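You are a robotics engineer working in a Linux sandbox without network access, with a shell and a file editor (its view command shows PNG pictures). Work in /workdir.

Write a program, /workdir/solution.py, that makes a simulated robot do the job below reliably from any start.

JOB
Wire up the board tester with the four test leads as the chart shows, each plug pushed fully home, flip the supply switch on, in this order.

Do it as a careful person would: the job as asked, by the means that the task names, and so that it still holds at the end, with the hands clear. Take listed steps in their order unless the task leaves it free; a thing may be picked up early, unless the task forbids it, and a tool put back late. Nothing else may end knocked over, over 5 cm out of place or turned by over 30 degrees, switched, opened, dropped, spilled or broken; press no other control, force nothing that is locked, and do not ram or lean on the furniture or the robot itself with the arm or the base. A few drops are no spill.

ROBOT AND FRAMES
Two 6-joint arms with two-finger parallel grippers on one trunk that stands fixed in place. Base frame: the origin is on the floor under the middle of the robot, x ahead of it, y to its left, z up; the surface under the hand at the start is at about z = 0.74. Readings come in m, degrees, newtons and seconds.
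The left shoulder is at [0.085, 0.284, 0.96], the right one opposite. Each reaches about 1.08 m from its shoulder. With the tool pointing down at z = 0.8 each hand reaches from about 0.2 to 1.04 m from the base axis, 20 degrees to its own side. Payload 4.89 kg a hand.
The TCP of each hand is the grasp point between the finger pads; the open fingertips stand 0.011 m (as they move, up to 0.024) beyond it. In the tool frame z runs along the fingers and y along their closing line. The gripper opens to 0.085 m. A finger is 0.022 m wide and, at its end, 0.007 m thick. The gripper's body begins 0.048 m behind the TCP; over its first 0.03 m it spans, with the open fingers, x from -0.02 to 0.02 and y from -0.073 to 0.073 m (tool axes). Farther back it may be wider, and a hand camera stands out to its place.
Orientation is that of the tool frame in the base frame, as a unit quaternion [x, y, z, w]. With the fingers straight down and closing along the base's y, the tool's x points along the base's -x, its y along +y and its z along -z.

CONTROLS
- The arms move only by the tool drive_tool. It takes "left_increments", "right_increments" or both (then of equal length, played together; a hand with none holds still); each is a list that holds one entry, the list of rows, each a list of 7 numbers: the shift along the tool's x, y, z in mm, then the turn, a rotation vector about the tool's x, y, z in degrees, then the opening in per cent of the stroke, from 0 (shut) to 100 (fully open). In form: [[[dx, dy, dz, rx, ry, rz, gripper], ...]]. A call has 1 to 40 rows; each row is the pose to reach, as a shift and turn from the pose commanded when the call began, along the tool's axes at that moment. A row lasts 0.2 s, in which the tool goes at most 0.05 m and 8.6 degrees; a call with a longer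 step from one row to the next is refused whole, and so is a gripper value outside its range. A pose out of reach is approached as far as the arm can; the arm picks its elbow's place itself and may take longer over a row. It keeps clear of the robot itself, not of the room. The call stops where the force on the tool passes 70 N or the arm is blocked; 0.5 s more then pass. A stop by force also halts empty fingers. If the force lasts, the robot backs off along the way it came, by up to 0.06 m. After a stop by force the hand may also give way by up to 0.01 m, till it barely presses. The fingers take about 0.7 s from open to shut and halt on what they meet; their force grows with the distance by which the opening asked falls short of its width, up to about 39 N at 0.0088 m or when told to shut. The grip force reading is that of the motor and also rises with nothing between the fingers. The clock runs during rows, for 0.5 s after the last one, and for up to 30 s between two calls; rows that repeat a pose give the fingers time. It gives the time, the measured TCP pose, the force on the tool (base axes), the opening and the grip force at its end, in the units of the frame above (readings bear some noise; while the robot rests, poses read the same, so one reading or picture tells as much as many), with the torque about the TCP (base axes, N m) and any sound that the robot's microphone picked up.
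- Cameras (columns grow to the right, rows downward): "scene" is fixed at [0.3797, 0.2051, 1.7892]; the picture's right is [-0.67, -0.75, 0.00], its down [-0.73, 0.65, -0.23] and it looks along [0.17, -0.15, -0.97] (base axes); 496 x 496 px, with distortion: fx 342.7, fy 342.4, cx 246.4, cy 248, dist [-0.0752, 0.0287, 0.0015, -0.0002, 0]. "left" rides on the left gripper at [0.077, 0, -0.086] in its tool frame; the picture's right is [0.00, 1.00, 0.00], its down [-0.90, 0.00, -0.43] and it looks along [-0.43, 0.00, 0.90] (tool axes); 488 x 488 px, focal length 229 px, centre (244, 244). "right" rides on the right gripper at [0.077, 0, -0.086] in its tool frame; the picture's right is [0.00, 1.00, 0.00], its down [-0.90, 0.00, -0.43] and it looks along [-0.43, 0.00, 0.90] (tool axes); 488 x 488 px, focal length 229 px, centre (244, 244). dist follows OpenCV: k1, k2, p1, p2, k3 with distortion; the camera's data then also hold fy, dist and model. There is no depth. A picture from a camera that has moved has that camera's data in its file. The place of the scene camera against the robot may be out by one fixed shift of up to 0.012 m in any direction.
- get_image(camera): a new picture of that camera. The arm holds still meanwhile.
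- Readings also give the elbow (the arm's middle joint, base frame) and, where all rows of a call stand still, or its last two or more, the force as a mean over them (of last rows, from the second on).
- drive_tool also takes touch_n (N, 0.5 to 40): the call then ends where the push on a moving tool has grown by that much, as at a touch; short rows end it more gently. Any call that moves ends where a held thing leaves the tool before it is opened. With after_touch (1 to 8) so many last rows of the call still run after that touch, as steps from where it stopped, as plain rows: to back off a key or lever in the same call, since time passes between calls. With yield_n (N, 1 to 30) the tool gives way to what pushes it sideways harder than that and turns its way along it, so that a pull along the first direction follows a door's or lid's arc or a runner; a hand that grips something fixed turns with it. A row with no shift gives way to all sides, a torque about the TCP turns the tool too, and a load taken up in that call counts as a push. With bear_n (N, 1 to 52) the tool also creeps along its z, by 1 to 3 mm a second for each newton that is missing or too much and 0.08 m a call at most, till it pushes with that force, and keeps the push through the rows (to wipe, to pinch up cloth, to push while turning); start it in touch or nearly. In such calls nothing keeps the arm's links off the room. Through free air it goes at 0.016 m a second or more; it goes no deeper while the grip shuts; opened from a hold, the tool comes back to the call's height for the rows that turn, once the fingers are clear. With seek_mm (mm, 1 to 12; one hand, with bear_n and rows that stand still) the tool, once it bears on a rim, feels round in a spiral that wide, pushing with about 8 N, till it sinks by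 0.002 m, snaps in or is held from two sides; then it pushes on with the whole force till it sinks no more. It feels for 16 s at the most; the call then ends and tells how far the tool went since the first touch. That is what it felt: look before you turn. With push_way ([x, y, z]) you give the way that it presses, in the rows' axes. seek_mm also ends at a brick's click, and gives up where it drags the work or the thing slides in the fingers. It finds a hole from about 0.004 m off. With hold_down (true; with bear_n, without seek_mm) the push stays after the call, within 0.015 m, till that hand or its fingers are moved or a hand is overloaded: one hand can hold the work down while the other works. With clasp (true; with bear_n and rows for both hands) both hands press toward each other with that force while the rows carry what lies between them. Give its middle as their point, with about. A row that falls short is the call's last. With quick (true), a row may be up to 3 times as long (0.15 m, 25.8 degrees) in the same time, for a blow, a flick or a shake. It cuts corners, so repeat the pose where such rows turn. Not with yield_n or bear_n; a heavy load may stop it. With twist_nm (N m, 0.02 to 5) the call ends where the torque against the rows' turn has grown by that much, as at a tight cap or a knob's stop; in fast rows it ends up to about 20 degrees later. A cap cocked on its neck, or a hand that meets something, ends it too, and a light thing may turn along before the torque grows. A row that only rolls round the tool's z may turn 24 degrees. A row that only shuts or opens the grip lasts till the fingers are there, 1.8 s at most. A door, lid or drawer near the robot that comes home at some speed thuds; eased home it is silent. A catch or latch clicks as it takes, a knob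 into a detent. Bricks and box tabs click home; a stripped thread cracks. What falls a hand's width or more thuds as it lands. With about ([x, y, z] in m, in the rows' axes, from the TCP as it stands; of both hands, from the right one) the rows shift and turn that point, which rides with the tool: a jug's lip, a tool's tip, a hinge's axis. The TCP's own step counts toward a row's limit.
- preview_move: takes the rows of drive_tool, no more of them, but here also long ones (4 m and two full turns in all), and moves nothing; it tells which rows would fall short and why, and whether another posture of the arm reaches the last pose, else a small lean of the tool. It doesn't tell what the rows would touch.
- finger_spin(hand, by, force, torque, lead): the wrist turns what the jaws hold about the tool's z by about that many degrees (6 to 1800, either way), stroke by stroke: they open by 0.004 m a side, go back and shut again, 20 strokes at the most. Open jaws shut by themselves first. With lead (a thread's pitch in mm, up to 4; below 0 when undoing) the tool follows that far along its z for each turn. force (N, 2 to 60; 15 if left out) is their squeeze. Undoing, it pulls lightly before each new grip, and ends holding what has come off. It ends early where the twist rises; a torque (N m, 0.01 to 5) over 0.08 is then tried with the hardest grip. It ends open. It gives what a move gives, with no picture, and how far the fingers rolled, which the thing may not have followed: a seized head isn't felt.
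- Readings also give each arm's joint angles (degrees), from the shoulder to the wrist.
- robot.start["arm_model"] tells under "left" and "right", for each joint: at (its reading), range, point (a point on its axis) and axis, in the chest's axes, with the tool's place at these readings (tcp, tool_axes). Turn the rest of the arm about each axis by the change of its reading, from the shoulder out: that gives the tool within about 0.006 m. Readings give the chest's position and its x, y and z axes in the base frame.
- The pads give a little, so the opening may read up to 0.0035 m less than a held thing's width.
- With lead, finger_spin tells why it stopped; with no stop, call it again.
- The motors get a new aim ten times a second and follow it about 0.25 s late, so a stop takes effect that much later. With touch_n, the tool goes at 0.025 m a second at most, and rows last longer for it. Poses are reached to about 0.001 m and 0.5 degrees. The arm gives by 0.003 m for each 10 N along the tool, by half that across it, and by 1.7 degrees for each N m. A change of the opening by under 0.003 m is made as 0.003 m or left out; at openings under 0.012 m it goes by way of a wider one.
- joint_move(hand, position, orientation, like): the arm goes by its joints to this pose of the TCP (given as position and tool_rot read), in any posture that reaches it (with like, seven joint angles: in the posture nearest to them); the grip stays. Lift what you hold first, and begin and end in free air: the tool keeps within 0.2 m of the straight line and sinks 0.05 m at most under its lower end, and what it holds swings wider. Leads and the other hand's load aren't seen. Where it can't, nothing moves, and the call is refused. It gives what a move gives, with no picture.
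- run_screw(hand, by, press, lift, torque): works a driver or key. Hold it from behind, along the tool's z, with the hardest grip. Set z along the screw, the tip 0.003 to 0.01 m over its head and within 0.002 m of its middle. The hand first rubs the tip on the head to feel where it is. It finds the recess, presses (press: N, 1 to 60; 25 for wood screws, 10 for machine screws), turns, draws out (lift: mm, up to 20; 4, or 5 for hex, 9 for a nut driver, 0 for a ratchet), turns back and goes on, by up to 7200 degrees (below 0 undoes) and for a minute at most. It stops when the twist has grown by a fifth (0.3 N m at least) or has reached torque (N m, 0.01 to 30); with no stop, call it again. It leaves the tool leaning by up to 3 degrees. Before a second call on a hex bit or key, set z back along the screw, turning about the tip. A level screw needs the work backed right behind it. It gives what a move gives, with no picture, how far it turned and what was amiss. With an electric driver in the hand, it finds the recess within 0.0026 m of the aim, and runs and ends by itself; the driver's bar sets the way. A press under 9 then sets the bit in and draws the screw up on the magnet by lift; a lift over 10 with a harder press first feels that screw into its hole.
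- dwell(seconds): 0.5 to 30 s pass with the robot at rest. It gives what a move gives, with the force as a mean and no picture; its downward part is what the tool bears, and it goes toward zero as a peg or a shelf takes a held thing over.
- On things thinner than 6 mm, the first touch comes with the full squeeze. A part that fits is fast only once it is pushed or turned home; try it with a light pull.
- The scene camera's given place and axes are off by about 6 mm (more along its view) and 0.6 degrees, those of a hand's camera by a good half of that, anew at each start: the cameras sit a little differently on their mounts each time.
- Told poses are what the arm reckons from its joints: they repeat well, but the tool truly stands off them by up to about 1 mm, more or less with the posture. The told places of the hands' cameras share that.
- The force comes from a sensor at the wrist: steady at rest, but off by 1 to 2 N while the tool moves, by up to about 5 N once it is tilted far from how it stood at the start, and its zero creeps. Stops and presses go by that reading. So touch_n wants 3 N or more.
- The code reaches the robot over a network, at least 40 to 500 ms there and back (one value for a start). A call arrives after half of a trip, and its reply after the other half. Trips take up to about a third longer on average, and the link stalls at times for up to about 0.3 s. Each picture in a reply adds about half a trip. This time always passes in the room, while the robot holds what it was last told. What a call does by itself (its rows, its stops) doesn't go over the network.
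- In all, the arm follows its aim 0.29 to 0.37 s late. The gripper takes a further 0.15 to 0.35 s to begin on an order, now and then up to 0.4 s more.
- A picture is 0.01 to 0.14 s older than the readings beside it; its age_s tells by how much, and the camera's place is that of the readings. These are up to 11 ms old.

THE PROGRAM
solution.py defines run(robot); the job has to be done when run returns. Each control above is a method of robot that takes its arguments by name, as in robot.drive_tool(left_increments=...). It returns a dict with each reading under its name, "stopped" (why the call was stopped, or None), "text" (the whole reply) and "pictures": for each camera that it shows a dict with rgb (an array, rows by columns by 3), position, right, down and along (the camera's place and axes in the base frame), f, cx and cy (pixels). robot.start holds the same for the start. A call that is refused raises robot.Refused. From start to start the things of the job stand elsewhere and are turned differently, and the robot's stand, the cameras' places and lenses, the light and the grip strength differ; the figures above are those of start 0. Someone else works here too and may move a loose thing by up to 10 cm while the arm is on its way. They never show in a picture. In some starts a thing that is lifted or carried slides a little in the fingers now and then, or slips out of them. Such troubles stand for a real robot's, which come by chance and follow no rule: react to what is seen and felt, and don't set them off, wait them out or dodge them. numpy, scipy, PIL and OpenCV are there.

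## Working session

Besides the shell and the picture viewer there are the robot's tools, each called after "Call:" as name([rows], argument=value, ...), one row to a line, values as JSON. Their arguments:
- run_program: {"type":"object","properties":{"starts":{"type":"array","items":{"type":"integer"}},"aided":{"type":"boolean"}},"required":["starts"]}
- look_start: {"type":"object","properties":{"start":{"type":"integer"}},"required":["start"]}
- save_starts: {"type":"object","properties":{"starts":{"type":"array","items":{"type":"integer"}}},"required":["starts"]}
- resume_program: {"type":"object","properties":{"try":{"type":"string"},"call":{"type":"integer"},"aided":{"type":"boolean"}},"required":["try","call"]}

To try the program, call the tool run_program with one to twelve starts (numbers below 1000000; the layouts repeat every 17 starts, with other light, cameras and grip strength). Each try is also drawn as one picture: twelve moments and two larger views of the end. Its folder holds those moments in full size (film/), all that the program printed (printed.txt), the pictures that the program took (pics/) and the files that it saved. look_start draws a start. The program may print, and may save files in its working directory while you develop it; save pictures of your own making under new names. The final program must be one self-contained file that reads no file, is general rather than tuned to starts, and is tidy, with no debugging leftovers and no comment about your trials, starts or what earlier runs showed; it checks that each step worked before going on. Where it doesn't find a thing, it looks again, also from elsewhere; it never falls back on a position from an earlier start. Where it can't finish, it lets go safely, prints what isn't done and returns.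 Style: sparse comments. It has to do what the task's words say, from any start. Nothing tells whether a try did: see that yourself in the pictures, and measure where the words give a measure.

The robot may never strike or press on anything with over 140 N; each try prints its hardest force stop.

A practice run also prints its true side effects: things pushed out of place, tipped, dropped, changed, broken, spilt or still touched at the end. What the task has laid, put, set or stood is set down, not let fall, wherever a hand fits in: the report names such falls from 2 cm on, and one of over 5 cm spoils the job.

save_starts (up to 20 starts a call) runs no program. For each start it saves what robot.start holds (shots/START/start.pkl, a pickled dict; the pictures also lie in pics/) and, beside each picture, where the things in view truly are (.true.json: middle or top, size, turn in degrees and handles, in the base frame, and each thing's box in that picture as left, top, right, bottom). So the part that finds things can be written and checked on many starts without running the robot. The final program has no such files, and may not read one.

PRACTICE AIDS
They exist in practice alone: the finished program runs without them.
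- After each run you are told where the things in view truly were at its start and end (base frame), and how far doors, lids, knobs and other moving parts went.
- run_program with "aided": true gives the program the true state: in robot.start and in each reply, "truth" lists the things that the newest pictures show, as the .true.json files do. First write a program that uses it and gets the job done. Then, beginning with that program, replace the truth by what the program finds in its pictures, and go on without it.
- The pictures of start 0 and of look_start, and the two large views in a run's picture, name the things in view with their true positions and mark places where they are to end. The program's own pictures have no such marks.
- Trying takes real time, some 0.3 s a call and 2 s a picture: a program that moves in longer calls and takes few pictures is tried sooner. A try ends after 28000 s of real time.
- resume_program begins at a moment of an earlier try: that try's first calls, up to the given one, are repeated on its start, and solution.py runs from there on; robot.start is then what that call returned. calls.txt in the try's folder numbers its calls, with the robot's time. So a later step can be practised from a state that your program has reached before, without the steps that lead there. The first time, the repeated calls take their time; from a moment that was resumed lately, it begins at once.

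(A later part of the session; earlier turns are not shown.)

```bash
cd /workdir && ls && diff -r src src_015
```

```text
ba0.py
build.py
cal005.pkl
dev.py
dev_plain.py
fault.py
final_candidate.py
lib0.py
mont.py
pics
runs
shots
solution.py
src
src_015
start0
t_cov.py
t_fin.py
t_held.py
t_ins.py
t_loose.py
t_miss.py
t_plug.py
t_slid.py
t_sock.py
t_survey.py
t_survey2.py
tl.py
v
diff -r src/p2_sockets.py src_015/p2_sockets.py
68c68
<     """Scans upright planes for plates on their devices' faces. Returns places by socket, each with its doubt."""
---
>     """Scans upright planes for plates on their devices' faces. Returns candidates by socket."""
96,97c96
<                 slant = np.linalg.norm((point - view.position)[:2]) / (view.position[2] - height)
<                 found[name].append((point, miss[i, j] + 6 * min(slant, 2)))
---
>                 found[name].append((point, miss[i, j]))
104,105c103
<     flat = [(i, p, doubt) for i, name in enumerate(SOCKETS)
<             for p, doubt in sorted(candidates.get(name, ()), key=lambda candidate: candidate[1])[:5]]
---
>     flat = [(i, p, miss) for i, name in enumerate(SOCKETS) for p, miss in candidates.get(name, ())]
114c112
<             for k, p, doubt in flat:
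---
>             for k, p, miss in flat:
117c115
<                 score = 1 - doubt / 40 - abs(off) / 0.05
---
>                 score = 1 - miss / 40 - abs(off) / 0.05
diff -r src/p6_job.py src_015/p6_job.py
37c37
<         views, candidates = [], {}
---
>         views, candidates, places = [], {}, {}
40,43c40,46
<             for view in self.look_with_both(poses):
<                 views.append(view)
<                 for name, found in spot_sockets(view, ROUGH_TABLE_Z + SOCKET_HEIGHT).items():
<                     candidates.setdefault(name, []).extend(found)
---
>             nonlocal places
>             views.extend(self.look_with_both(poses))
>             if len(places) < len(SOCKETS):
>                 for view in views[-2:]:
>                     for name, found in spot_sockets(view, ROUGH_TABLE_Z + SOCKET_HEIGHT).items():
>                         candidates.setdefault(name, []).extend(found)
>                 places = pick_row(candidates)
47d49
<             places = pick_row(candidates)
55d56
<             places = pick_row(candidates)
65c66
<         for search, least in ((0.016, 0), (0.01, 1), (0.004, 2)):
---
>         for search in (0.014, 0.004):
71c72
<             if len(counts) < 5 or min(counts[name] for name in SOCKETS) < least:
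---
>             if min(counts[name] for name in SOCKETS) < 2:
```

```bash
cd /workdir && cat build.py && md5sum solution.py final_candidate.py && wc -l solution.py && cat t_fin.py
```

```text
import glob, sys
final = len(sys.argv) > 1 and sys.argv[1] == 'final'
src = ''.join(open(f).read() for f in sorted(glob.glob('/workdir/src/p*.py')))
if final:
    src = ''.join(l for l in src.splitlines(True) if not l.rstrip().endswith('#DEV'))
else:
    src += open('/workdir/src/z_dev.py').read()
compile(src, 'solution.py', 'exec')
open('/workdir/solution.py', 'w').write(src)
print(len(src.splitlines()), 'lines', 'final' if final else 'dev')
01c4617d2bea5d5e6f1901b0ecd41649  solution.py
01c4617d2bea5d5e6f1901b0ecd41649  final_candidate.py
1459 solution.py
from dev import *
import sys
def pics(s,run): return sorted(glob.glob(f'runs/{run}_start{s}/pics/*t.png'))
def seat_view(s,run,name):
    S=true_sockets(s)[name]; c=S-[0.018,0,0]; best=None
    for f in pics(s,run)[-14:]:
        v=loadv(f); d=np.linalg.norm((v.tcp-c)[:2])
        if best is None or d<best[0]: best=(d,v)
    v=best[1]
    return label(crop(u8(v),v.project(c),55,2.2),f'{s} {name}')
if __name__=='__main__':
    ims=[seat_view(2006,'015','reader 12 V'),seat_view(2009,'015','reader data'),seat_view(2012,'015','tester data')]
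    tile(ims,3,'v/a.png')
    for f in pics(2012,'015')[14:-10]:
        v=loadv(f); print(f.split('/')[-1][:-4],v.tcp.round(2),end=' | ')
```

```bash
cd /workdir && cp final_candidate.py final_015.py && python3 build.py final && grep -nE '#DEV|dev_|FAULT|truth' solution.py; awk 'length>120' solution.py | wc -l; python3 -m pyflakes solution.py 2>/dev/null; cp solution.py final_candidate.py; md5sum solution.py; sed -n 1,400p solution.py
```

```text
1460 lines final
0
64c0d92a41e61adc25d583e73a053d44  solution.py
"""Wires up the board tester with its four leads, then switches the supply on."""
import re
from collections import Counter, namedtuple

import cv2
import numpy as np
from scipy.optimize import least_squares
from scipy.spatial.transform import Rotation as Rot

MM = 0.001
UP = np.array([0.0, 0.0, 1.0])
HANDS = ("left", "right")
TOOL_DOWN = np.diag([-1.0, 1.0, -1.0])
ROUGH_TABLE_Z = 0.74
SOCKET_HEIGHT = 0.034

# Plug frame: origin in the middle of the body, x toward the pin, z up. Sizes in m.
Shape = namedtuple("Shape", "colour length width height pin pin_width pin_height")
SHAPES = {
    "red": Shape("red", 0.034, 0.011, 0.011, 0.016, 0.004, 0.004),
    "black": Shape("black", 0.034, 0.011, 0.011, 0.016, 0.004, 0.004),
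    "yellow": Shape("yellow", 0.030, 0.011, 0.011, 0.010, 0.005, 0.005),
    "usb_a": Shape("white", 0.032, 0.016, 0.009, 0.009, 0.012, 0.0045),
    "usb_c": Shape("white", 0.027, 0.0128, 0.008, 0.007, 0.0083, 0.0026),
}
SLEEVE_LENGTH = 0.008

# The chart, from left to right: socket -> (device, plug that belongs in it).
SOCKETS = {
    "supply -": ("supply", "black"),
    "supply +": ("supply", "red"),
    "tester +": ("tester", "red"),
    "tester -": ("tester", "black"),
    "tester data": ("tester", "usb_c"),
    "reader data": ("reader", "usb_a"),
    "reader 12 V": ("reader", "yellow"),
    "block 12 V": ("block", "yellow"),
}


def unit(v):
    return v / np.linalg.norm(v, axis=-1, keepdims=True)


def turn(vector_deg):
    return Rot.from_rotvec(np.asarray(vector_deg, float), degrees=True).as_matrix()


def heading(yaw, pitch=0.0, roll=0.0):
    """Axes of something whose x points along yaw and is raised by pitch (degrees)."""
    return Rot.from_euler("ZYX", [yaw, -pitch, roll], degrees=True).as_matrix()


def angles(axes):
    yaw, dip, roll = Rot.from_matrix(axes).as_euler("ZYX", degrees=True)
    return yaw, -dip, roll


def wrap(degrees):
    return (degrees + 180.0) % 360.0 - 180.0


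def corners(xs, ys, zs):
    return np.array([[x, y, z] for x in xs for y in ys for z in zs])


def finger_reach(opening):
    """How far the fingertips stand beyond the TCP."""
    return float(np.interp(opening, [0, 0.012, 0.03, 0.05, 0.07, 0.085],
                           [0.0244, 0.0243, 0.0235, 0.021, 0.0163, 0.011]))


def gripper_parts(opening):
    """The gripper as convex parts in the tool frame."""
    half, tip = opening / 2, finger_reach(opening)
    parts = [corners((-0.034, 0.034), (-0.04, 0.04), (-0.075, -0.066)),
             corners((-0.02, 0.02), (-0.02, 0.02), (-0.075, -0.054))]
    for side in (-1, 1):
        pad = corners((-0.011, 0.011), (side * half, side * (half + 0.008)), (tip - 0.038, tip))
        back = corners((-0.0075, 0.0075), (side * half, side * (half + 0.014)), (tip - 0.04, tip - 0.012))
        knuckle = corners((-0.0135, 0.0135), (side * (half + 0.003), side * (half + 0.029)), (tip - 0.056, tip - 0.039))
        root = corners((-0.02, 0.02), (side * 0.008, side * 0.06), (-0.072, -0.068))
        parts += [pad, back, np.vstack([knuckle, root])]
    return parts


def peak_offset(before, at, after):
    bend = before - 2 * at + after
    return float(np.clip(0.5 * (before - after) / bend, -1, 1)) if bend < 0 else 0.0


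class View:
    """A hand camera's picture with its pose; mount corrects the told pose (mm, degrees)."""

    def __init__(self, picture, hand, tcp, tool, opening, mount):
        self.rgb = np.asarray(picture["rgb"], np.float32)
        self.hand, self.tcp, self.tool, self.opening = hand, tcp, tool, opening
        self.told_position = np.array(picture["position"], float)
        axes = np.array([picture[k] for k in ("right", "down", "along")], float).T
        self.told_axes = Rot.from_matrix(axes).as_matrix()
        self.focal = np.array([picture["f"], picture.get("fy", picture["f"])], float)
        self.centre = np.array([picture["cx"], picture["cy"]], float) - 0.5
        self.dist = np.array(picture.get("dist", np.zeros(5)), float)
        self.set_mount(mount)
        self.logs = np.log(self.rgb + 12.0)
        self.logs -= self.table_colour()

    def set_mount(self, mount):
        self.position = self.told_position + self.told_axes @ mount[:3] * MM
        self.axes = self.told_axes @ turn(mount[3:])

    def table_colour(self):
        """The commonest colour of the picture's upper part, which shows the table."""
        logs = self.logs[:self.logs.shape[0] * 2 // 5:3, ::3].reshape(-1, 3)
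        mode = np.median(logs, axis=0)
        for width in (0.15, 0.08, 0.08):
            tint = logs - mode
            tint -= 0.8 * tint.mean(axis=1, keepdims=True)
            weight = np.exp(-(tint ** 2).sum(axis=1) / (2 * width ** 2)) + 1e-9
            mode = weight @ logs / weight.sum()
        return mode.astype(np.float32)

    def project(self, points):
        local = (np.asarray(points) - self.position) @ self.axes
        flat = local[..., :2] / np.maximum(local[..., 2:], 1e-3)
        if self.dist.any():
            k1, k2, p1, p2, k3 = self.dist
            x, y = np.moveaxis(np.clip(flat, -1.8, 1.8), -1, 0)
            r2 = x * x + y * y
            gain = 1 + r2 * (k1 + r2 * (k2 + r2 * k3))
            flat = np.stack([x * gain + 2 * p1 * x * y + p2 * (r2 + 2 * x * x),
                             y * gain + 2 * p2 * x * y + p1 * (r2 + 2 * y * y)], -1)
        return flat * self.focal + self.centre

    def pixel_size(self, point):
        return float((np.asarray(point) - self.position) @ self.axes[:, 2]) / self.focal[0]

    @staticmethod
    def read(image, pixels, outside=0.0):
        """Samples an image on a two-dimensional array of pixel places."""
        pixels = np.clip(pixels, -1000, 3000).astype(np.float32)
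        return cv2.remap(image, pixels[..., 0], pixels[..., 1], cv2.INTER_LINEAR,
                         borderMode=cv2.BORDER_CONSTANT, borderValue=(outside,) * 3)

    def clear(self, margin=4):
        """1 where the hand's own gripper does not hide the room."""
        mask = np.ones(self.rgb.shape[:2], np.uint8)
        for part in gripper_parts(self.opening):
            pixels = np.clip(self.project(self.tcp + part @ self.tool.T), -3000, 3000)
            cv2.fillConvexPoly(mask, cv2.convexHull(np.round(pixels).astype(np.int32)), 0)
        if margin:
            mask = cv2.erode(mask, np.ones((2 * margin + 1,) * 2, np.uint8))
        return mask.astype(np.float32)


def plane_grid(origin, across, down, columns, rows, step):
    s = (np.arange(columns) - (columns - 1) / 2) * step
    t = (np.arange(rows) - (rows - 1) / 2) * step
    return origin + s[None, :, None] * across + t[:, None, None] * down


def tints(logs):
    """Brightness, red against green and blue against green, all relative to the table."""
    red, green, blue = np.moveaxis(logs, -1, 0)
    return np.stack([(red + green + blue) / 3, red - green, blue - green], -1)


# ---------------------------------------------------------------- sockets

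PLATE = (0.013, 0.011, 0.0055)
HOLES = {"red": (0.0024, 0.0024), "black": (0.0024, 0.0024), "yellow": (0.0031, 0.0031),
         "usb_a": (0.0068, 0.003), "usb_c": (0.005, 0.002)}


def rounded_box(s, t, half_width, half_height, radius):
    ds, dt = np.abs(s) - half_width + radius, np.abs(t) - half_height + radius
    return np.hypot(np.maximum(ds, 0), np.maximum(dt, 0)) + np.minimum(np.maximum(ds, dt), 0) - radius


def fit_plate(view, guess, yaw, kind, search=0.006, window=(0.018, 0.0135), clear=None):
    """Finds a socket's middle near guess, in the plane of its face. Returns point and quality."""
    step = 0.4 * MM
    across = -heading(yaw)[:, 1]
    nx, ny, extra = int(window[0] / step), int(window[1] / step), int(search / step) + 1
    pixels = view.project(plane_grid(guess, across, -UP, 2 * (nx + extra) + 1, 2 * (ny + extra) + 1, step))
    patch = view.read(view.rgb, pixels)
    scale = np.array([np.linalg.norm(view.project(guess + step * d) - view.project(guess)) for d in (across, UP)])
    if scale.min() < 0.07:
        return guess, 0.0
    pad = 12
    s, t = np.meshgrid(np.arange(-nx - pad, nx + pad + 1) * step, np.arange(-ny - pad, ny + pad + 1) * step)
    hole_width, hole_height = HOLES[kind]
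    radius = hole_width if hole_width == hole_height else 0.3 * MM
    hole = rounded_box(s, t, hole_width, hole_height, radius)
    shapes = [hole, hole - 1.1 * MM]
    if window[1] > PLATE[1]:
        shapes.append(rounded_box(s, t, *PLATE))
    layers = [cv2.GaussianBlur(np.clip(0.5 - d / step, 0, 1), (0, 0), 0.8 / scale[0], sigmaY=0.8 / scale[1])
              for d in shapes]
    layers = [layer[pad:-pad, pad:-pad] for layer in [np.ones_like(s), s, t] + layers]
    basis = np.linalg.qr(np.stack([layer.ravel() for layer in layers], 1))[0]
    basis = basis.T.reshape(-1, 2 * ny + 1, 2 * nx + 1).astype(np.float32)
    patch -= patch.mean(axis=(0, 1))
    power = [sum(cv2.matchTemplate(patch[..., c], b, cv2.TM_CCORR) ** 2 for c in range(3)) for b in basis]
    box = np.ones_like(basis[0])
    total = cv2.matchTemplate((patch ** 2).sum(axis=2), box, cv2.TM_CCORR)
    quality = sum(power[3:]) / (np.maximum(total - sum(power[:3]), 0) + 6.0 * box.size)
    seen = view.read(view.clear() if clear is None else clear, pixels)
    quality[cv2.matchTemplate(seen, box / box.size, cv2.TM_CCORR) < 0.995] = 0
    row, column = np.unravel_index(np.argmax(quality), quality.shape)
    inside = 0 < row < 2 * extra and 0 < column < 2 * extra
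    if not inside or quality[row - 1:row + 2, column - 1:column + 2].min() <= 0:
        return guess, 0.0
    ds = column - extra + peak_offset(*quality[row, column - 1:column + 2])
    dt = row - extra + peak_offset(*quality[row - 1:row + 2, column])
    return guess + step * (ds * across - dt * UP), float(quality[row, column])


PLATE_TINTS = {"red": (-0.6, 1.15, -0.08), "black": (-1.15, 0.0, 0.02), "white": (0.26, 0.12, -0.1),
               "yellow": (-0.36, 0.35, -1.15)}
FACE_TINTS = {"supply": (0.1, 0.13, -0.16), "tester": (-0.54, -0.32, 0.33), "reader": (-0.42, 0.62, -0.71),
              "block": (-0.49, 0.08, -0.06)}


def tint_miss(seen, known):
    """Squared distance between colours; saturated ones may be paler or deeper."""
    known = np.asarray(known, np.float32)
    spread = np.array([0.3, 0.07 + 0.25 * abs(known[1]), 0.07 + 0.25 * abs(known[2])], np.float32)
    return (((seen - known) / spread) ** 2).sum(axis=-1)


def spot_sockets(view, height):
    """Scans upright planes for plates on their devices' faces. Returns places by socket, each with its doubt."""
    step, columns = 0.002, 600
    depths = view.position[0] + np.arange(0.08, 0.62, 0.005)
    ys = view.position[1] + (np.arange(columns) - columns / 2) * step
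    zs = height + np.arange(-7, 8) * step
    grid = np.stack(np.meshgrid(depths, zs, ys, indexing="ij"), -1)[..., [0, 2, 1]]
    pixels = view.project(grid).reshape(-1, columns, 2)
    colours = tints(view.read(view.logs, pixels)).reshape(*grid.shape)
    clear = view.clear()
    seen = view.read(clear, pixels).reshape(grid.shape[:3]).min(axis=1) > 0.99

    def patch(dy, dz):
        return np.roll(colours[:, 6 + dz:9 + dz].mean(axis=1), dy, axis=1)

    plate = [patch(dy, dz) for dy, dz in ((-5, 0), (5, 0), (-3, 3), (3, 3), (-3, -3), (3, -3))]
    face = [patch(dy, dz) for dy in (-9, 9) for dz in (-3, 3)] + [colours[:, 14]]
    found = {}
    for name, (device, kind) in SOCKETS.items():
        miss = np.mean([tint_miss(p, PLATE_TINTS[SHAPES[kind].colour]) for p in plate], axis=0)
        miss += np.mean([tint_miss(p, FACE_TINTS[device]) for p in face], axis=0)
        miss[~(seen & np.roll(seen, 9, axis=1) & np.roll(seen, -9, axis=1))] = np.inf
        found[name] = []
        for _ in range(3):
            i, j = np.unravel_index(np.argmin(miss), miss.shape)
            if miss[i, j] > 14:
                break
            point, quality = fit_plate(view, np.array([depths[i], ys[j], height]), 0.0, kind, clear=clear)
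            if quality > 0.75:
                slant = np.linalg.norm((point - view.position)[:2]) / (view.position[2] - height)
                found[name].append((point, miss[i, j] + 6 * min(slant, 2)))
            miss[max(i - 5, 0):i + 6, max(j - 10, 0):j + 11] = np.inf
    return found


def pick_row(candidates):
    """Chooses one candidate a socket so that they stand in a line, in the chart's order."""
    flat = [(i, p, doubt) for i, name in enumerate(SOCKETS)
            for p, doubt in sorted(candidates.get(name, ()), key=lambda candidate: candidate[1])[:5]]
    best, best_score = {}, 0.0
    for i, a, _ in flat:
        for j, b, _ in flat:
            span = (a - b)[:2]
            if j <= i or not 0.03 * (j - i) < np.linalg.norm(span) < 0.16 * (j - i) or span[1] < 2 * abs(span[0]):
                continue
            along = unit(span)
            chosen = {}
            for k, p, doubt in flat:
                run, off = (a - p)[:2] @ along, (a - p)[:2] @ [along[1], -along[0]]
                in_order = abs(run) < 0.02 if k == i else 0.025 < run / (k - i) < 0.17
                score = 1 - doubt / 40 - abs(off) / 0.05
                if abs(off) < 0.018 and in_order and score > chosen.get(k, (None, 0))[1]:
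                    chosen[k] = (p, score)
            total = sum(score for _, score in chosen.values())
            if total > best_score:
                best, best_score = chosen, total
    names = list(SOCKETS)
    return {names[k]: best[k][0] for k in sorted(best)}


def row_yaw(points):
    """The direction in which plugs go into the row of sockets, in degrees."""
    points = np.array(list(points))
    return float(-np.degrees(np.arctan(np.polyfit(points[:, 1], points[:, 0], 1)[0])))


def sight_sockets(view, places, yaw, search):
    clear, sightings = view.clear(), []
    for name, place in places.items():
        point, quality = fit_plate(view, place, yaw, SOCKETS[name][1], search, clear=clear)
        if quality > 0.85:
            sightings.append((view, name, view.project(point)))
    return sightings


def adjust(sightings, places, mounts):
    """Solves for the sockets' places and for how each camera truly sits on its hand."""
    names = list(places)
    start = np.array([places[name] for name in names])
    groups = {}
    for view, name, pixel in sightings:
        groups.setdefault(view, []).append((names.index(name), pixel))
    groups = [(view, [i for i, _ in seen], np.array([p for _, p in seen])) for view, seen in groups.items()]

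    def misfit(x):
        points = start + x[12:].reshape(-1, 3) * MM
        out = []
        for view, which, pixels in groups:
            view.set_mount(x[:6] if view.hand == "left" else x[6:12])
            out.append(((view.project(points[which]) - pixels) / 0.2).ravel())
        line = np.polyval(np.polyfit(points[:, 1], points[:, 0], 1), points[:, 1])
        out += [x[:12] / np.tile([3, 3, 3, 0.3, 0.3, 0.3], 2), x[12:] / 20,
                (points[:, 2] - points[:, 2].mean()) / (0.5 * MM), (points[:, 0] - line) / (0.6 * MM)]
        return np.concatenate(out)

    x = np.concatenate([mounts["left"], mounts["right"], np.zeros(start.size)])
    x = least_squares(misfit, x, loss="soft_l1", f_scale=2.0, max_nfev=25).x
    error = 0.2 * np.sqrt(np.mean(misfit(x)[:2 * len(sightings)] ** 2))
    return dict(zip(names, start + x[12:].reshape(-1, 3) * MM)), {"left": x[:6], "right": x[6:12]}, error


# ---------------------------------------------------------------- plugs

Plug = namedtuple("Plug", "kind centre axes quality")
EDGE_RADIUS = 0.0011
HIDDEN_BY = {"body": ("pin", "sleeve", "cord"), "top": ("sleeve",), "pin": ("body",), "sleeve": ("body",)}
TRACED = {"red": ("body", "sleeve", "pin"), "black": ("body", "sleeve", "pin"), "yellow": ("body", "sleeve"),
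          "white": ("top", "sleeve")}


def ramp(value, low, high):
    return np.clip((value - low) / (high - low), 0, 1).astype(np.float32)


def disc(size):
    return cv2.getStructuringElement(cv2.MORPH_ELLIPSE, (size, size))


class Row:
    """The line of the devices' faces, and the table's height."""

    def __init__(self, places):
        self.yaw = row_yaw(places.values())
        self.inward, self.left, _ = heading(self.yaw).T
        self.middle = np.mean(list(places.values()), axis=0)
        self.table = self.middle[2] - SOCKET_HEIGHT

    def gap(self, points):
        """Distance in front of the faces."""
        return (self.middle - points) @ self.inward

    def side(self, points):
        return (points - self.middle) @ self.left

    def point(self, gap, side, height):
        return self.middle - gap * self.inward + side * self.left + (height - SOCKET_HEIGHT) * UP


def plug_parts(shape):
    """Convex parts of a plug, each as points in its frame and a radius round them."""
    x, y, z = (size / 2 - EDGE_RADIUS for size in (shape.length, shape.width, shape.height))
    rear, front = -shape.length / 2, shape.length / 2
    radius = shape.pin_height / 2 if shape.colour != "white" else 0.0005
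    pin_y, pin_z = shape.pin_width / 2 - radius, shape.pin_height / 2 - radius
    return {
        "body": (corners((-x, x), (-y, y), (-z, z)), EDGE_RADIUS),
        "top": (corners((-x, x), (-y, y), (z,)), EDGE_RADIUS),
        "pin": (corners((front, front + shape.pin - radius), (-pin_y, pin_y), (-pin_z, pin_z)), radius),
        "sleeve": (np.vstack([[rear - SLEEVE_LENGTH + 0.002, 0, 0], corners((rear,), (-MM, MM), (0.0,))]), 0.0027),
        "cord": (corners((rear - SLEEVE_LENGTH - 0.012, rear - SLEEVE_LENGTH), (0.0,), (0.0,)), 0.0022),
    }


def outline(view, plug, names, margin=0.0):
    """1 on the pixels that these parts of a plug cover."""
    mask = np.zeros(view.rgb.shape[:2], np.uint8)
    parts = plug_parts(SHAPES[plug.kind])
    for name in names:
        points, radius = parts[name]
        points = plug.centre + points @ plug.axes.T
        size = view.pixel_size(points.mean(axis=0))
        if size > 1e-4:
            hull = cv2.convexHull(np.round(np.clip(view.project(points), -900, 1400) * 8).astype(np.int32))
            cv2.fillConvexPoly(mask, hull, 1, shift=3)
            cv2.polylines(mask, [hull], True, 1, max(1, round(2 * (radius / size + margin))), shift=3)
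    return mask.astype(np.float32)


class Sight:
```

Call:
run_program(starts=[2018,2019,2020,2021,2022,2023,2024,2026,2029,2032,2034,2035])

```text
start 2018: the program ran to its end; ended at 496 s after 269 calls; force stops 0; side effects: none; picture: runs/016_start2018/film.png
truly, at the start (base frame, m): black test lead middle [0.56, 0.206, 0.742]; black test plug middle [0.696, 0.203, 0.745], turned -113.0 degrees; black test plug middle [0.657, 0.111, 0.745], turned -113.0 degrees; red test lead middle [0.656, -0.092, 0.742]; red test plug middle [0.738, 0.017, 0.745], turned -59.0 degrees; red test plug middle [0.791, -0.069, 0.745], turned -59.0 degrees; white test lead middle [0.551, -0.168, 0.743]; white test plug middle [0.659, -0.088, 0.744], turned -72.0 degrees; white test plug middle [0.682, -0.185, 0.744], turned -75.0 degrees; yellow test lead middle [0.626, -0.317, 0.742]; yellow test plug middle [0.756, -0.349, 0.745], turned -126.0 degrees; yellow test plug middle [0.697, -0.43, 0.745], turned -126.0 degrees; supply switch middle [0.886, 0.197, 0.817], slid to 0.0 (shut 0.0, open 0.014)
truly, at the end (base frame, m): black test lead middle [0.684, 0.075, 0.757]; black test plug middle [0.803, 0.18, 0.774], turned -90.0 degrees; black test plug middle [0.803, -0.033, 0.774], turned -90.0 degrees; red test lead middle [0.679, 0.067, 0.754]; red test plug middle [0.803, 0.132, 0.774], turned -90.0 degrees; red test plug middle [0.803, 0.015, 0.774], turned -90.0 degrees; white test lead middle [0.68, -0.176, 0.757]; white test plug middle [0.801, -0.108, 0.775], turned -90.0 degrees; white test plug middle [0.8, -0.237, 0.774], turned -90.0 degrees; yellow test lead middle [0.68, -0.374, 0.755]; yellow test plug middle [0.802,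 -0.313, 0.774], turned -90.0 degrees; yellow test plug middle [0.802, -0.445, 0.774], turned -90.0 degrees; supply switch middle [0.886, 0.183, 0.817], slid to 0.014 (shut 0.0, open 0.014)
truly, parts that move: supply switch slides from 0 (shut) to 14 (open) mm: 0 at the start, 0 to 14 on the way, 14 at the end
All leads are in and the supply is on.

start 2019: the program ran to its end; ended at 483 s after 263 calls; force stops 0; side effects: none; picture: runs/016_start2019/film.png
truly, at the start (base frame, m): black test lead middle [0.593, 0.265, 0.742]; black test plug middle [0.711, 0.333, 0.745], turned -82.0 degrees; black test plug middle [0.726, 0.234, 0.745], turned -82.0 degrees; red test lead middle [0.67, 0.145, 0.742]; red test plug middle [0.796, 0.199, 0.745], turned -88.0 degrees; red test plug middle [0.799, 0.099, 0.745], turned -88.0 degrees; white test lead middle [0.593, 0.034, 0.742]; white test plug middle [0.726, 0.03, 0.744], turned -114.0 degrees; white test plug middle [0.685, -0.061, 0.744], turned -114.0 degrees; yellow test lead middle [0.651, -0.334, 0.742]; yellow test plug middle [0.73, -0.226, 0.745], turned -58.0 degrees; yellow test plug middle [0.783, -0.311, 0.745], turned -58.0 degrees; supply switch middle [0.936, 0.297, 0.817], slid to 0.0 (shut 0.0, open 0.014)
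truly, at the end (base frame, m): black test lead middle [0.735, 0.172, 0.755]; black test plug middle [0.853, 0.28, 0.774], turned -90.0 degrees; black test plug middle [0.853, 0.067, 0.774], turned -90.0 degrees; red test lead middle [0.734, 0.145, 0.762]; red test plug middle [0.853, 0.232, 0.774], turned -90.0 degrees; red test plug middle [0.853, 0.115, 0.774], turned -90.0 degrees; white test lead middle [0.73, -0.067, 0.756]; white test plug middle [0.851, -0.008, 0.774], turned -90.0 degrees; white test plug middle [0.85, -0.137, 0.774], turned -90.0 degrees; yellow test lead middle [0.73, -0.284, 0.755]; yellow test plug middle [0.852, -0.213, 0.774], turned -90.0 degrees; yellow test plug middle [0.852, -0.345, 0.774], turned -90.0 degrees; supply switch middle [0.936, 0.283, 0.817], slid to 0.014 (shut 0.0, open 0.014)
truly, parts that move: supply switch slides from 0 (shut) to 14 (open) mm: 0 at the start, 0 to 14 on the way, 14 at the end
All leads are in and the supply is on.

start 2020: the program ran to its end; ended at 472 s after 258 calls; force stops 0; side effects: none; picture: runs/016_start2020/film.png
truly, at the start (base frame, m): black test lead middle [0.512, 0.16, 0.742]; black test plug middle [0.609, 0.255, 0.745], turned -67.0 degrees; black test plug middle [0.648, 0.163, 0.745], turned -67.0 degrees; red test lead middle [0.489, -0.004, 0.742]; red test plug middle [0.567, 0.108, 0.745], turned -56.0 degrees; red test plug middle [0.623, 0.025, 0.745], turned -56.0 degrees; white test lead middle [0.547, -0.184, 0.742]; white test plug middle [0.676, -0.151, 0.744], turned -97.0 degrees; white test plug middle [0.663, -0.25, 0.744], turned -97.0 degrees; yellow test lead middle [0.396, -0.318, 0.739]; yellow test plug middle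 [0.513, -0.253, 0.745], turned -83.0 degrees; yellow test plug middle [0.525, -0.352, 0.745], turned -83.0 degrees; supply switch middle [0.786, 0.197, 0.817], slid to 0.0 (shut 0.0, open 0.014)
truly, at the end (base frame, m): black test lead middle [0.584, 0.075, 0.757]; black test plug middle [0.703, 0.18, 0.774], turned -90.0 degrees; black test plug middle [0.703, -0.033, 0.774], turned -90.0 degrees; red test lead middle [0.579, 0.063, 0.754]; red test plug middle [0.703, 0.132, 0.774], turned -90.0 degrees; red test plug middle [0.703, 0.015, 0.774], turned -90.0 degrees; white test lead middle [0.58, -0.176, 0.756]; white test plug middle [0.701, -0.108, 0.774], turned -90.0 degrees; white test plug middle [0.7, -0.237, 0.774], turned -90.0 degrees; yellow test lead middle [0.58, -0.374, 0.755]; yellow test plug middle [0.702, -0.313, 0.774], turned -90.0 degrees; yellow test plug middle [0.702, -0.445, 0.774], turned -90.0 degrees; supply switch middle [0.786, 0.183, 0.817], slid to 0.014 (shut 0.0, open 0.014); reject tray middle [0.656, 0.55, 0.751], turned -90.0 degrees
truly, parts that move: supply switch slides from 0 (shut) to 14 (open) mm: 0 at the start, 0 to 14 on the way, 14 at the end
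All leads are in and the supply is on.

start 2021: the program ran to its end; ended at 491 s after 265 calls; force stops 0; side effects: none; picture: runs/016_start2021/film.png
truly, at the start (base frame, m): black test lead middle [0.701, 0.256, 0.742]; black test plug middle [0.786, 0.363, 0.745], turned -60.0 degrees; black test plug middle [0.836, 0.276, 0.745], turned -60.0 degrees; red test lead middle [0.688, 0.101, 0.742]; red test plug middle [0.778, 0.203, 0.745], turned -63.0 degrees; red test plug middle [0.824, 0.114, 0.745], turned -63.0 degrees; white test lead middle [0.679, -0.194, 0.742]; white test plug middle [0.771, -0.098, 0.744], turned -66.0 degrees; white test plug middle [0.811, -0.189, 0.744], turned -66.0 degrees; yellow test lead middle [0.72, -0.361, 0.742]; yellow test plug middle [0.849, -0.326, 0.745], turned -97.0 degrees; yellow test plug middle [0.837, -0.425, 0.745], turned -97.0 degrees; supply switch middle [0.936, 0.247, 0.817], slid to 0.0 (shut 0.0, open 0.014)
truly, at the end (base frame, m): black test lead middle [0.773, 0.084, 0.766]; black test plug middle [0.853, 0.23, 0.774], turned -90.0 degrees; black test plug middle [0.853, 0.017, 0.774], turned -90.0 degrees; red test lead middle [0.728, 0.127, 0.755]; red test plug middle [0.853, 0.182, 0.774], turned -90.0 degrees; red test plug middle [0.853, 0.065, 0.774], turned -90.0 degrees; white test lead middle [0.73, -0.117, 0.756]; white test plug middle [0.851, -0.058, 0.774], turned -90.0 degrees; white test plug middle [0.85, -0.187, 0.774], turned -90.0 degrees; yellow test lead middle [0.73, -0.334, 0.755]; yellow test plug middle [0.852, -0.263, 0.774], turned -90.0 degrees; yellow test plug middle [0.852, -0.395, 0.774], turned -90.0 degrees; supply switch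 middle [0.936, 0.233, 0.817], slid to 0.014 (shut 0.0, open 0.014)
truly, parts that move: supply switch slides from 0 (shut) to 14 (open) mm: 0 at the start, 0 to 14 on the way, 14 at the end
All leads are in and the supply is on.

start 2022: the program ran to its end; ended at 431 s after 249 calls; force stops 0; side effects: none; picture: runs/016_start2022/film.png
truly, at the start (base frame, m): black test lead middle [0.473, 0.262, 0.742]; black test plug middle [0.601, 0.309, 0.745], turned -91.0 degrees; black test plug middle [0.598, 0.209, 0.745], turned -91.0 degrees; red test lead middle [0.552, 0.122, 0.742]; red test plug middle [0.675, 0.182, 0.745], turned -85.0 degrees; red test plug middle [0.683, 0.082, 0.745], turned -85.0 degrees; white test lead middle [0.493, -0.006, 0.742]; white test plug middle [0.624, -0.031, 0.744], turned -122.0 degrees; white test plug middle [0.57, -0.115, 0.744], turned -122.0 degrees; yellow test lead middle [0.547, -0.257, 0.742]; yellow test plug middle [0.678, -0.229, 0.745], turned -100.0 degrees; yellow test plug middle [0.661, -0.328, 0.745], turned -100.0 degrees; supply switch middle [0.786, 0.297, 0.817], slid to 0.0 (shut 0.0, open 0.014)
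truly, at the end (base frame, m): black test lead middle [0.585, 0.177, 0.756]; black test plug middle [0.703, 0.28, 0.774], turned -90.0 degrees; black test plug middle [0.703, 0.067, 0.774], turned -90.0 degrees; red test lead middle [0.578, 0.169, 0.755]; red test plug middle [0.703, 0.232, 0.774], turned -90.0 degrees; red test plug middle [0.703, 0.115, 0.774], turned -90.0 degrees; white test lead middle [0.58, -0.067, 0.756]; white test plug middle [0.701, -0.008, 0.774], turned -90.0 degrees; white test plug middle [0.7, -0.137, 0.774], turned -90.0 degrees; yellow test lead middle [0.58, -0.274, 0.756]; yellow test plug middle [0.702, -0.213, 0.774], turned -90.0 degrees; yellow test plug middle [0.702, -0.345, 0.774], turned -90.0 degrees; supply switch middle [0.786, 0.283, 0.817], slid to 0.014 (shut 0.0, open 0.014)
truly, parts that move: supply switch slides from 0 (shut) to 14 (open) mm: 0 at the start, 0 to 14 on the way, 14 at the end
All leads are in and the supply is on.

start 2023: the program ran to its end; ended at 494 s after 253 calls; force stops 0; side effects: none; picture: runs/016_start2023/film.png
truly, at the start (base frame, m): black test lead middle [0.48, 0.367, 0.742]; black test plug middle [0.616, 0.357, 0.745], turned -116.0 degrees; black test plug middle [0.573, 0.267, 0.745], turned -116.0 degrees; red test lead middle [0.549, 0.055, 0.743]; red test plug middle [0.621, 0.171, 0.745], turned -54.0 degrees; red test plug middle [0.681, 0.091, 0.745], turned -53.0 degrees; white test lead middle [0.516, 0.02, 0.743]; white test plug middle [0.65, 0.011, 0.745], turned -113.0 degrees; white test plug middle [0.605, -0.078, 0.744], turned -116.0 degrees; yellow test lead middle [0.385, -0.225, 0.737]; yellow test plug middle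 [0.513, -0.186, 0.745], turned -95.0 degrees; yellow test plug middle [0.503, -0.286, 0.745], turned -95.0 degrees; supply switch middle [0.786, 0.297, 0.817], slid to 0.0 (shut 0.0, open 0.014)
truly, at the end (base frame, m): black test lead middle [0.585, 0.173, 0.756]; black test plug middle [0.703, 0.28, 0.774], turned -90.0 degrees; black test plug middle [0.703, 0.067, 0.774], turned -90.0 degrees; red test lead middle [0.589, 0.136, 0.755]; red test plug middle [0.703, 0.232, 0.774], turned -90.0 degrees; red test plug middle [0.703, 0.115, 0.774], turned -90.0 degrees; white test lead middle [0.598, -0.023, 0.757]; white test plug middle [0.701, -0.008, 0.774], turned -91.0 degrees; white test plug middle [0.7, -0.137, 0.774], turned -90.0 degrees; yellow test lead middle [0.58, -0.274, 0.755]; yellow test plug middle [0.702, -0.213, 0.774], turned -90.0 degrees; yellow test plug middle [0.702, -0.345, 0.774], turned -90.0 degrees; supply switch middle [0.786, 0.283, 0.817], slid to 0.014 (shut 0.0, open 0.014); reject tray middle [0.656, 0.65, 0.751], turned -90.0 degrees
truly, parts that move: supply switch slides from 0 (shut) to 14 (open) mm: 0 at the start, 0 to 14 on the way, 14 at the end
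All leads are in and the supply is on.

start 2024: the program ran to its end; ended at 537 s after 249 calls; force stops 0; side effects: none; picture: runs/016_start2024/film.png
truly, at the start (base frame, m): black test lead middle [0.649, 0.363, 0.742]; black test plug middle [0.782, 0.395, 0.745], turned -98.0 degrees; black test plug middle [0.768, 0.296, 0.745], turned -98.0 degrees; red test lead middle [0.686, 0.054, 0.744]; red test plug middle [0.771, 0.162, 0.745], turned -58.0 degrees; red test plug middle [0.821, 0.076, 0.745], turned -57.0 degrees; white test lead middle [0.62, -0.062, 0.744]; white test plug middle [0.744, -0.056, 0.744], turned -122.0 degrees; white test plug middle [0.722, -0.156, 0.744], turned -103.0 degrees; yellow test lead middle [0.694, -0.167, 0.742]; yellow test plug middle [0.823, -0.132, 0.745], turned -97.0 degrees; yellow test plug middle [0.812, -0.232, 0.745], turned -99.0 degrees; supply switch middle [0.936, 0.297, 0.817], slid to 0.0 (shut 0.0, open 0.014)
truly, at the end (base frame, m): black test lead middle [0.735, 0.172, 0.756]; black test plug middle [0.853, 0.28, 0.774], turned -90.0 degrees; black test plug middle [0.853, 0.067, 0.774], turned -90.0 degrees; red test lead middle [0.744, 0.131, 0.754]; red test plug middle [0.853, 0.232, 0.774], turned -90.0 degrees; red test plug middle [0.853, 0.115, 0.774], turned -90.0 degrees; white test lead middle [0.745, -0.029, 0.757]; yellow test lead middle [0.731, -0.273, 0.754]; yellow test plug middle [0.852, -0.213, 0.774], turned -90.0 degrees; yellow test plug middle [0.852, -0.345, 0.774], turned -90.0 degrees; supply switch middle [0.936, 0.283, 0.817], slid to 0.014 (shut 0.0, open 0.014)
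truly, parts that move: supply switch slides from 0 (shut) to 14 (open) mm: 0 at the start, 0 to 14 on the way, 14 at the end
All leads are in and the supply is on.

start 2026: the program ran to its end; ended at 439 s after 251 calls; force stops 0; side effects: none; picture: runs/016_start2026/film.png
truly, at the start (base frame, m): black test lead middle [0.491, 0.309, 0.742]; black test plug middle [0.616, 0.364, 0.745], turned -88.0 degrees; black test plug middle [0.62, 0.264, 0.745], turned -88.0 degrees; red test lead middle [0.554, 0.155, 0.742]; red test plug middle [0.689, 0.131, 0.745], turned -122.0 degrees; red test plug middle [0.636, 0.046, 0.745], turned -122.0 degrees; white test lead middle [0.476, -0.148, 0.742]; white test plug middle [0.581, -0.066, 0.744], turned -74.0 degrees; white test plug middle [0.608, -0.162, 0.744], turned -74.0 degrees; yellow test lead middle [0.461, -0.318, 0.742]; yellow test plug middle [0.575, -0.248, 0.745], turned -80.0 degrees; yellow test plug middle [0.592, -0.347, 0.745], turned -80.0 degrees; supply switch middle [0.786, 0.247, 0.817], slid to 0.0 (shut 0.0, open 0.014)
truly, at the end (base frame, m): black test lead middle [0.584, 0.122, 0.757]; black test plug middle [0.703, 0.23, 0.774], turned -90.0 degrees; black test plug middle [0.703, 0.017, 0.774], turned -90.0 degrees; red test lead middle [0.578, 0.125, 0.754]; red test plug middle [0.703, 0.182, 0.774], turned -90.0 degrees; red test plug middle [0.703, 0.065, 0.774], turned -90.0 degrees; white test lead middle [0.58, -0.117, 0.756]; white test plug middle [0.701, -0.058, 0.774], turned -90.0 degrees; white test plug middle [0.7, -0.187, 0.774], turned -90.0 degrees; yellow test lead middle [0.58, -0.325, 0.755]; yellow test plug middle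 [0.702, -0.263, 0.774], turned -90.0 degrees; yellow test plug middle [0.702, -0.395, 0.774], turned -90.0 degrees; supply switch middle [0.786, 0.233, 0.817], slid to 0.014 (shut 0.0, open 0.014); reject tray middle [0.656, 0.6, 0.751], turned -90.0 degrees
truly, parts that move: supply switch slides from 0 (shut) to 14 (open) mm: 0 at the start, 0 to 14 on the way, 14 at the end
All leads are in and the supply is on.

start 2029: the program ran to its end; ended at 589 s after 293 calls; force stops 0; side effects: none; picture: runs/016_start2029/film.png
truly, at the start (base frame, m): black test lead middle [0.594, 0.141, 0.743]; black test plug middle [0.706, 0.218, 0.745], turned -77.0 degrees; black test plug middle [0.729, 0.121, 0.745], turned -74.0 degrees; red test lead middle [0.7, 0.079, 0.742]; red test plug middle [0.81, 0.159, 0.745], turned -77.0 degrees; red test plug middle [0.836, 0.062, 0.745], turned -76.0 degrees; white test lead middle [0.634, -0.176, 0.742]; white test plug middle [0.701, -0.06, 0.744], turned -52.0 degrees; white test plug middle [0.762, -0.139, 0.744], turned -52.0 degrees; yellow test lead middle [0.593, -0.316, 0.742]; yellow test plug middle [0.727, -0.301, 0.745], turned -106.0 degrees; yellow test plug middle [0.699, -0.398, 0.745], turned -106.0 degrees; supply switch middle [0.936, 0.197, 0.817], slid to 0.0 (shut 0.0, open 0.014)
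truly, at the end (base frame, m): black test lead middle [0.735, 0.071, 0.757]; black test plug middle [0.853, 0.18, 0.774], turned -90.0 degrees; black test plug middle [0.853, -0.033, 0.774], turned -90.0 degrees; red test lead middle [0.729, 0.065, 0.754]; red test plug middle [0.853, 0.132, 0.774], turned -90.0 degrees; red test plug middle [0.853, 0.015, 0.774], turned -90.0 degrees; white test lead middle [0.73, -0.177, 0.756]; white test plug middle [0.851, -0.108, 0.774], turned -90.0 degrees; white test plug middle [0.85, -0.237, 0.774], turned -90.0 degrees; yellow test lead middle [0.73, -0.384, 0.755]; yellow test plug middle [0.852, -0.313, 0.774], turned -90.0 degrees; yellow test plug middle [0.852, -0.445, 0.774], turned -90.0 degrees; supply switch middle [0.936, 0.183, 0.817], slid to 0.014 (shut 0.0, open 0.014)
truly, parts that move: supply switch slides from 0 (shut) to 14 (open) mm: 0 at the start, 0 to 14 on the way, 14 at the end
All leads are in and the supply is on.

start 2032: the program ran to its end; ended at 508 s after 270 calls; force stops 0; side effects: none; picture: runs/016_start2032/film.png
truly, at the start (base frame, m): black test lead middle [0.524, 0.341, 0.742]; black test plug middle [0.63, 0.427, 0.745], turned -73.0 degrees; black test plug middle [0.66, 0.331, 0.745], turned -73.0 degrees; red test lead middle [0.463, 0.186, 0.742]; red test plug middle [0.587, 0.244, 0.745], turned -87.0 degrees; red test plug middle [0.593, 0.144, 0.745], turned -87.0 degrees; white test lead middle [0.534, 0.011, 0.742]; white test plug middle [0.666, 0.021, 0.744], turned -107.0 degrees; white test plug middle [0.636, -0.074, 0.744], turned -107.0 degrees; yellow test lead middle [0.486, -0.259, 0.742]; yellow test plug middle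 [0.617, -0.231, 0.745], turned -100.0 degrees; yellow test plug middle [0.6, -0.329, 0.745], turned -100.0 degrees; supply switch middle [0.786, 0.297, 0.817], slid to 0.0 (shut 0.0, open 0.014)
truly, at the end (base frame, m): black test lead middle [0.675, 0.152, 0.794]; black test plug middle [0.703, 0.28, 0.774], turned -90.0 degrees; black test plug middle [0.703, 0.067, 0.774], turned -90.0 degrees; red test lead middle [0.578, 0.174, 0.756]; red test plug middle [0.703, 0.232, 0.774], turned -90.0 degrees; red test plug middle [0.703, 0.115, 0.774], turned -90.0 degrees; white test lead middle [0.58, -0.067, 0.756]; white test plug middle [0.701, -0.008, 0.774], turned -90.0 degrees; white test plug middle [0.7, -0.137, 0.774], turned -90.0 degrees; yellow test lead middle [0.58, -0.274, 0.755]; yellow test plug middle [0.702, -0.213, 0.774], turned -90.0 degrees; yellow test plug middle [0.702, -0.345, 0.774], turned -91.0 degrees; supply switch middle [0.786, 0.283, 0.817], slid to 0.014 (shut 0.0, open 0.014); reject tray middle [0.656, 0.65, 0.751], turned -90.0 degrees
truly, parts that move: supply switch slides from 0 (shut) to 14 (open) mm: 0 at the start, 0 to 14 on the way, 14 at the end
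All leads are in and the supply is on.

start 2034: the program ran to its end; ended at 515 s after 262 calls; force stops 0; side effects: none; picture: runs/016_start2034/film.png
truly, at the start (base frame, m): black test lead middle [0.573, 0.157, 0.743]; black test plug middle [0.7, 0.216, 0.745], turned -84.0 degrees; black test plug middle [0.699, 0.127, 0.746], turned -81.0 degrees; red test lead middle [0.634, 0.061, 0.742]; red test plug middle [0.771, 0.06, 0.745], turned -112.0 degrees; red test plug middle [0.734, -0.033, 0.745], turned -112.0 degrees; white test lead middle [0.568, -0.187, 0.742]; white test plug middle [0.692, -0.138, 0.744], turned -90.0 degrees; white test plug middle [0.69, -0.238, 0.744], turned -90.0 degrees; yellow test lead middle [0.67, -0.355, 0.742]; yellow test plug middle [0.802, -0.377, 0.745], turned -121.0 degrees; yellow test plug middle [0.75, -0.462, 0.745], turned -121.0 degrees; supply switch middle [0.886, 0.197, 0.817], slid to 0.0 (shut 0.0, open 0.014)
truly, at the end (base frame, m): black test lead middle [0.685, 0.076, 0.755]; black test plug middle [0.803, 0.18, 0.774], turned -90.0 degrees; black test plug middle [0.803, -0.033, 0.774], turned -90.0 degrees; red test lead middle [0.693, 0.026, 0.765]; red test plug middle [0.803, 0.132, 0.774], turned -90.0 degrees; red test plug middle [0.803, 0.015, 0.774], turned -90.0 degrees; white test lead middle [0.68, -0.167, 0.756]; white test plug middle [0.801, -0.108, 0.774], turned -90.0 degrees; white test plug middle [0.8, -0.237, 0.774], turned -90.0 degrees; yellow test lead middle [0.68, -0.383, 0.756]; yellow test plug middle [0.802, -0.313, 0.774], turned -90.0 degrees; yellow test plug middle [0.802, -0.445, 0.774], turned -90.0 degrees; supply switch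 middle [0.886, 0.183, 0.817], slid to 0.014 (shut 0.0, open 0.014); reject tray middle [0.756, 0.55, 0.751], turned -90.0 degrees
truly, parts that move: supply switch slides from 0 (shut) to 14 (open) mm: 0 at the start, 0 to 14 on the way, 14 at the end
All leads are in and the supply is on.

start 2035: the program ran to its end; ended at 490 s after 251 calls; force stops 0; side effects: none; picture: runs/016_start2035/film.png
truly, at the start (base frame, m): black test lead middle [0.56, 0.206, 0.742]; black test plug middle [0.696, 0.203, 0.745], turned -113.0 degrees; black test plug middle [0.657, 0.111, 0.745], turned -113.0 degrees; red test lead middle [0.656, -0.092, 0.742]; red test plug middle [0.738, 0.017, 0.745], turned -59.0 degrees; red test plug middle [0.791, -0.069, 0.745], turned -59.0 degrees; white test lead middle [0.551, -0.168, 0.743]; white test plug middle [0.659, -0.088, 0.744], turned -72.0 degrees; white test plug middle [0.682, -0.185, 0.744], turned -75.0 degrees; yellow test lead middle [0.626, -0.317, 0.742]; yellow test plug middle [0.756, -0.349, 0.745], turned -126.0 degrees; yellow test plug middle [0.697, -0.43, 0.745], turned -126.0 degrees; supply switch middle [0.886, 0.197, 0.817], slid to 0.0 (shut 0.0, open 0.014)
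truly, at the end (base frame, m): black test lead middle [0.684, 0.075, 0.757]; black test plug middle [0.803, 0.18, 0.774], turned -90.0 degrees; black test plug middle [0.803, -0.033, 0.774], turned -90.0 degrees; red test lead middle [0.679, 0.065, 0.754]; red test plug middle [0.803, 0.132, 0.774], turned -90.0 degrees; red test plug middle [0.803, 0.015, 0.774], turned -90.0 degrees; white test lead middle [0.68, -0.176, 0.757]; white test plug middle [0.801, -0.108, 0.775], turned -90.0 degrees; white test plug middle [0.8, -0.237, 0.774], turned -90.0 degrees; yellow test lead middle [0.68, -0.374, 0.755]; yellow test plug middle [0.802, -0.313, 0.774], turned -90.0 degrees; yellow test plug middle [0.802, -0.445, 0.774], turned -90.0 degrees; supply switch middle [0.886, 0.183, 0.817], slid to 0.014 (shut 0.0, open 0.014); reject tray middle [0.756, 0.55, 0.751], turned -90.0 degrees
truly, parts that move: supply switch slides from 0 (shut) to 14 (open) mm: 0 at the start, 0 to 14 on the way, 14 at the end
All leads are in and the supply is on.
```

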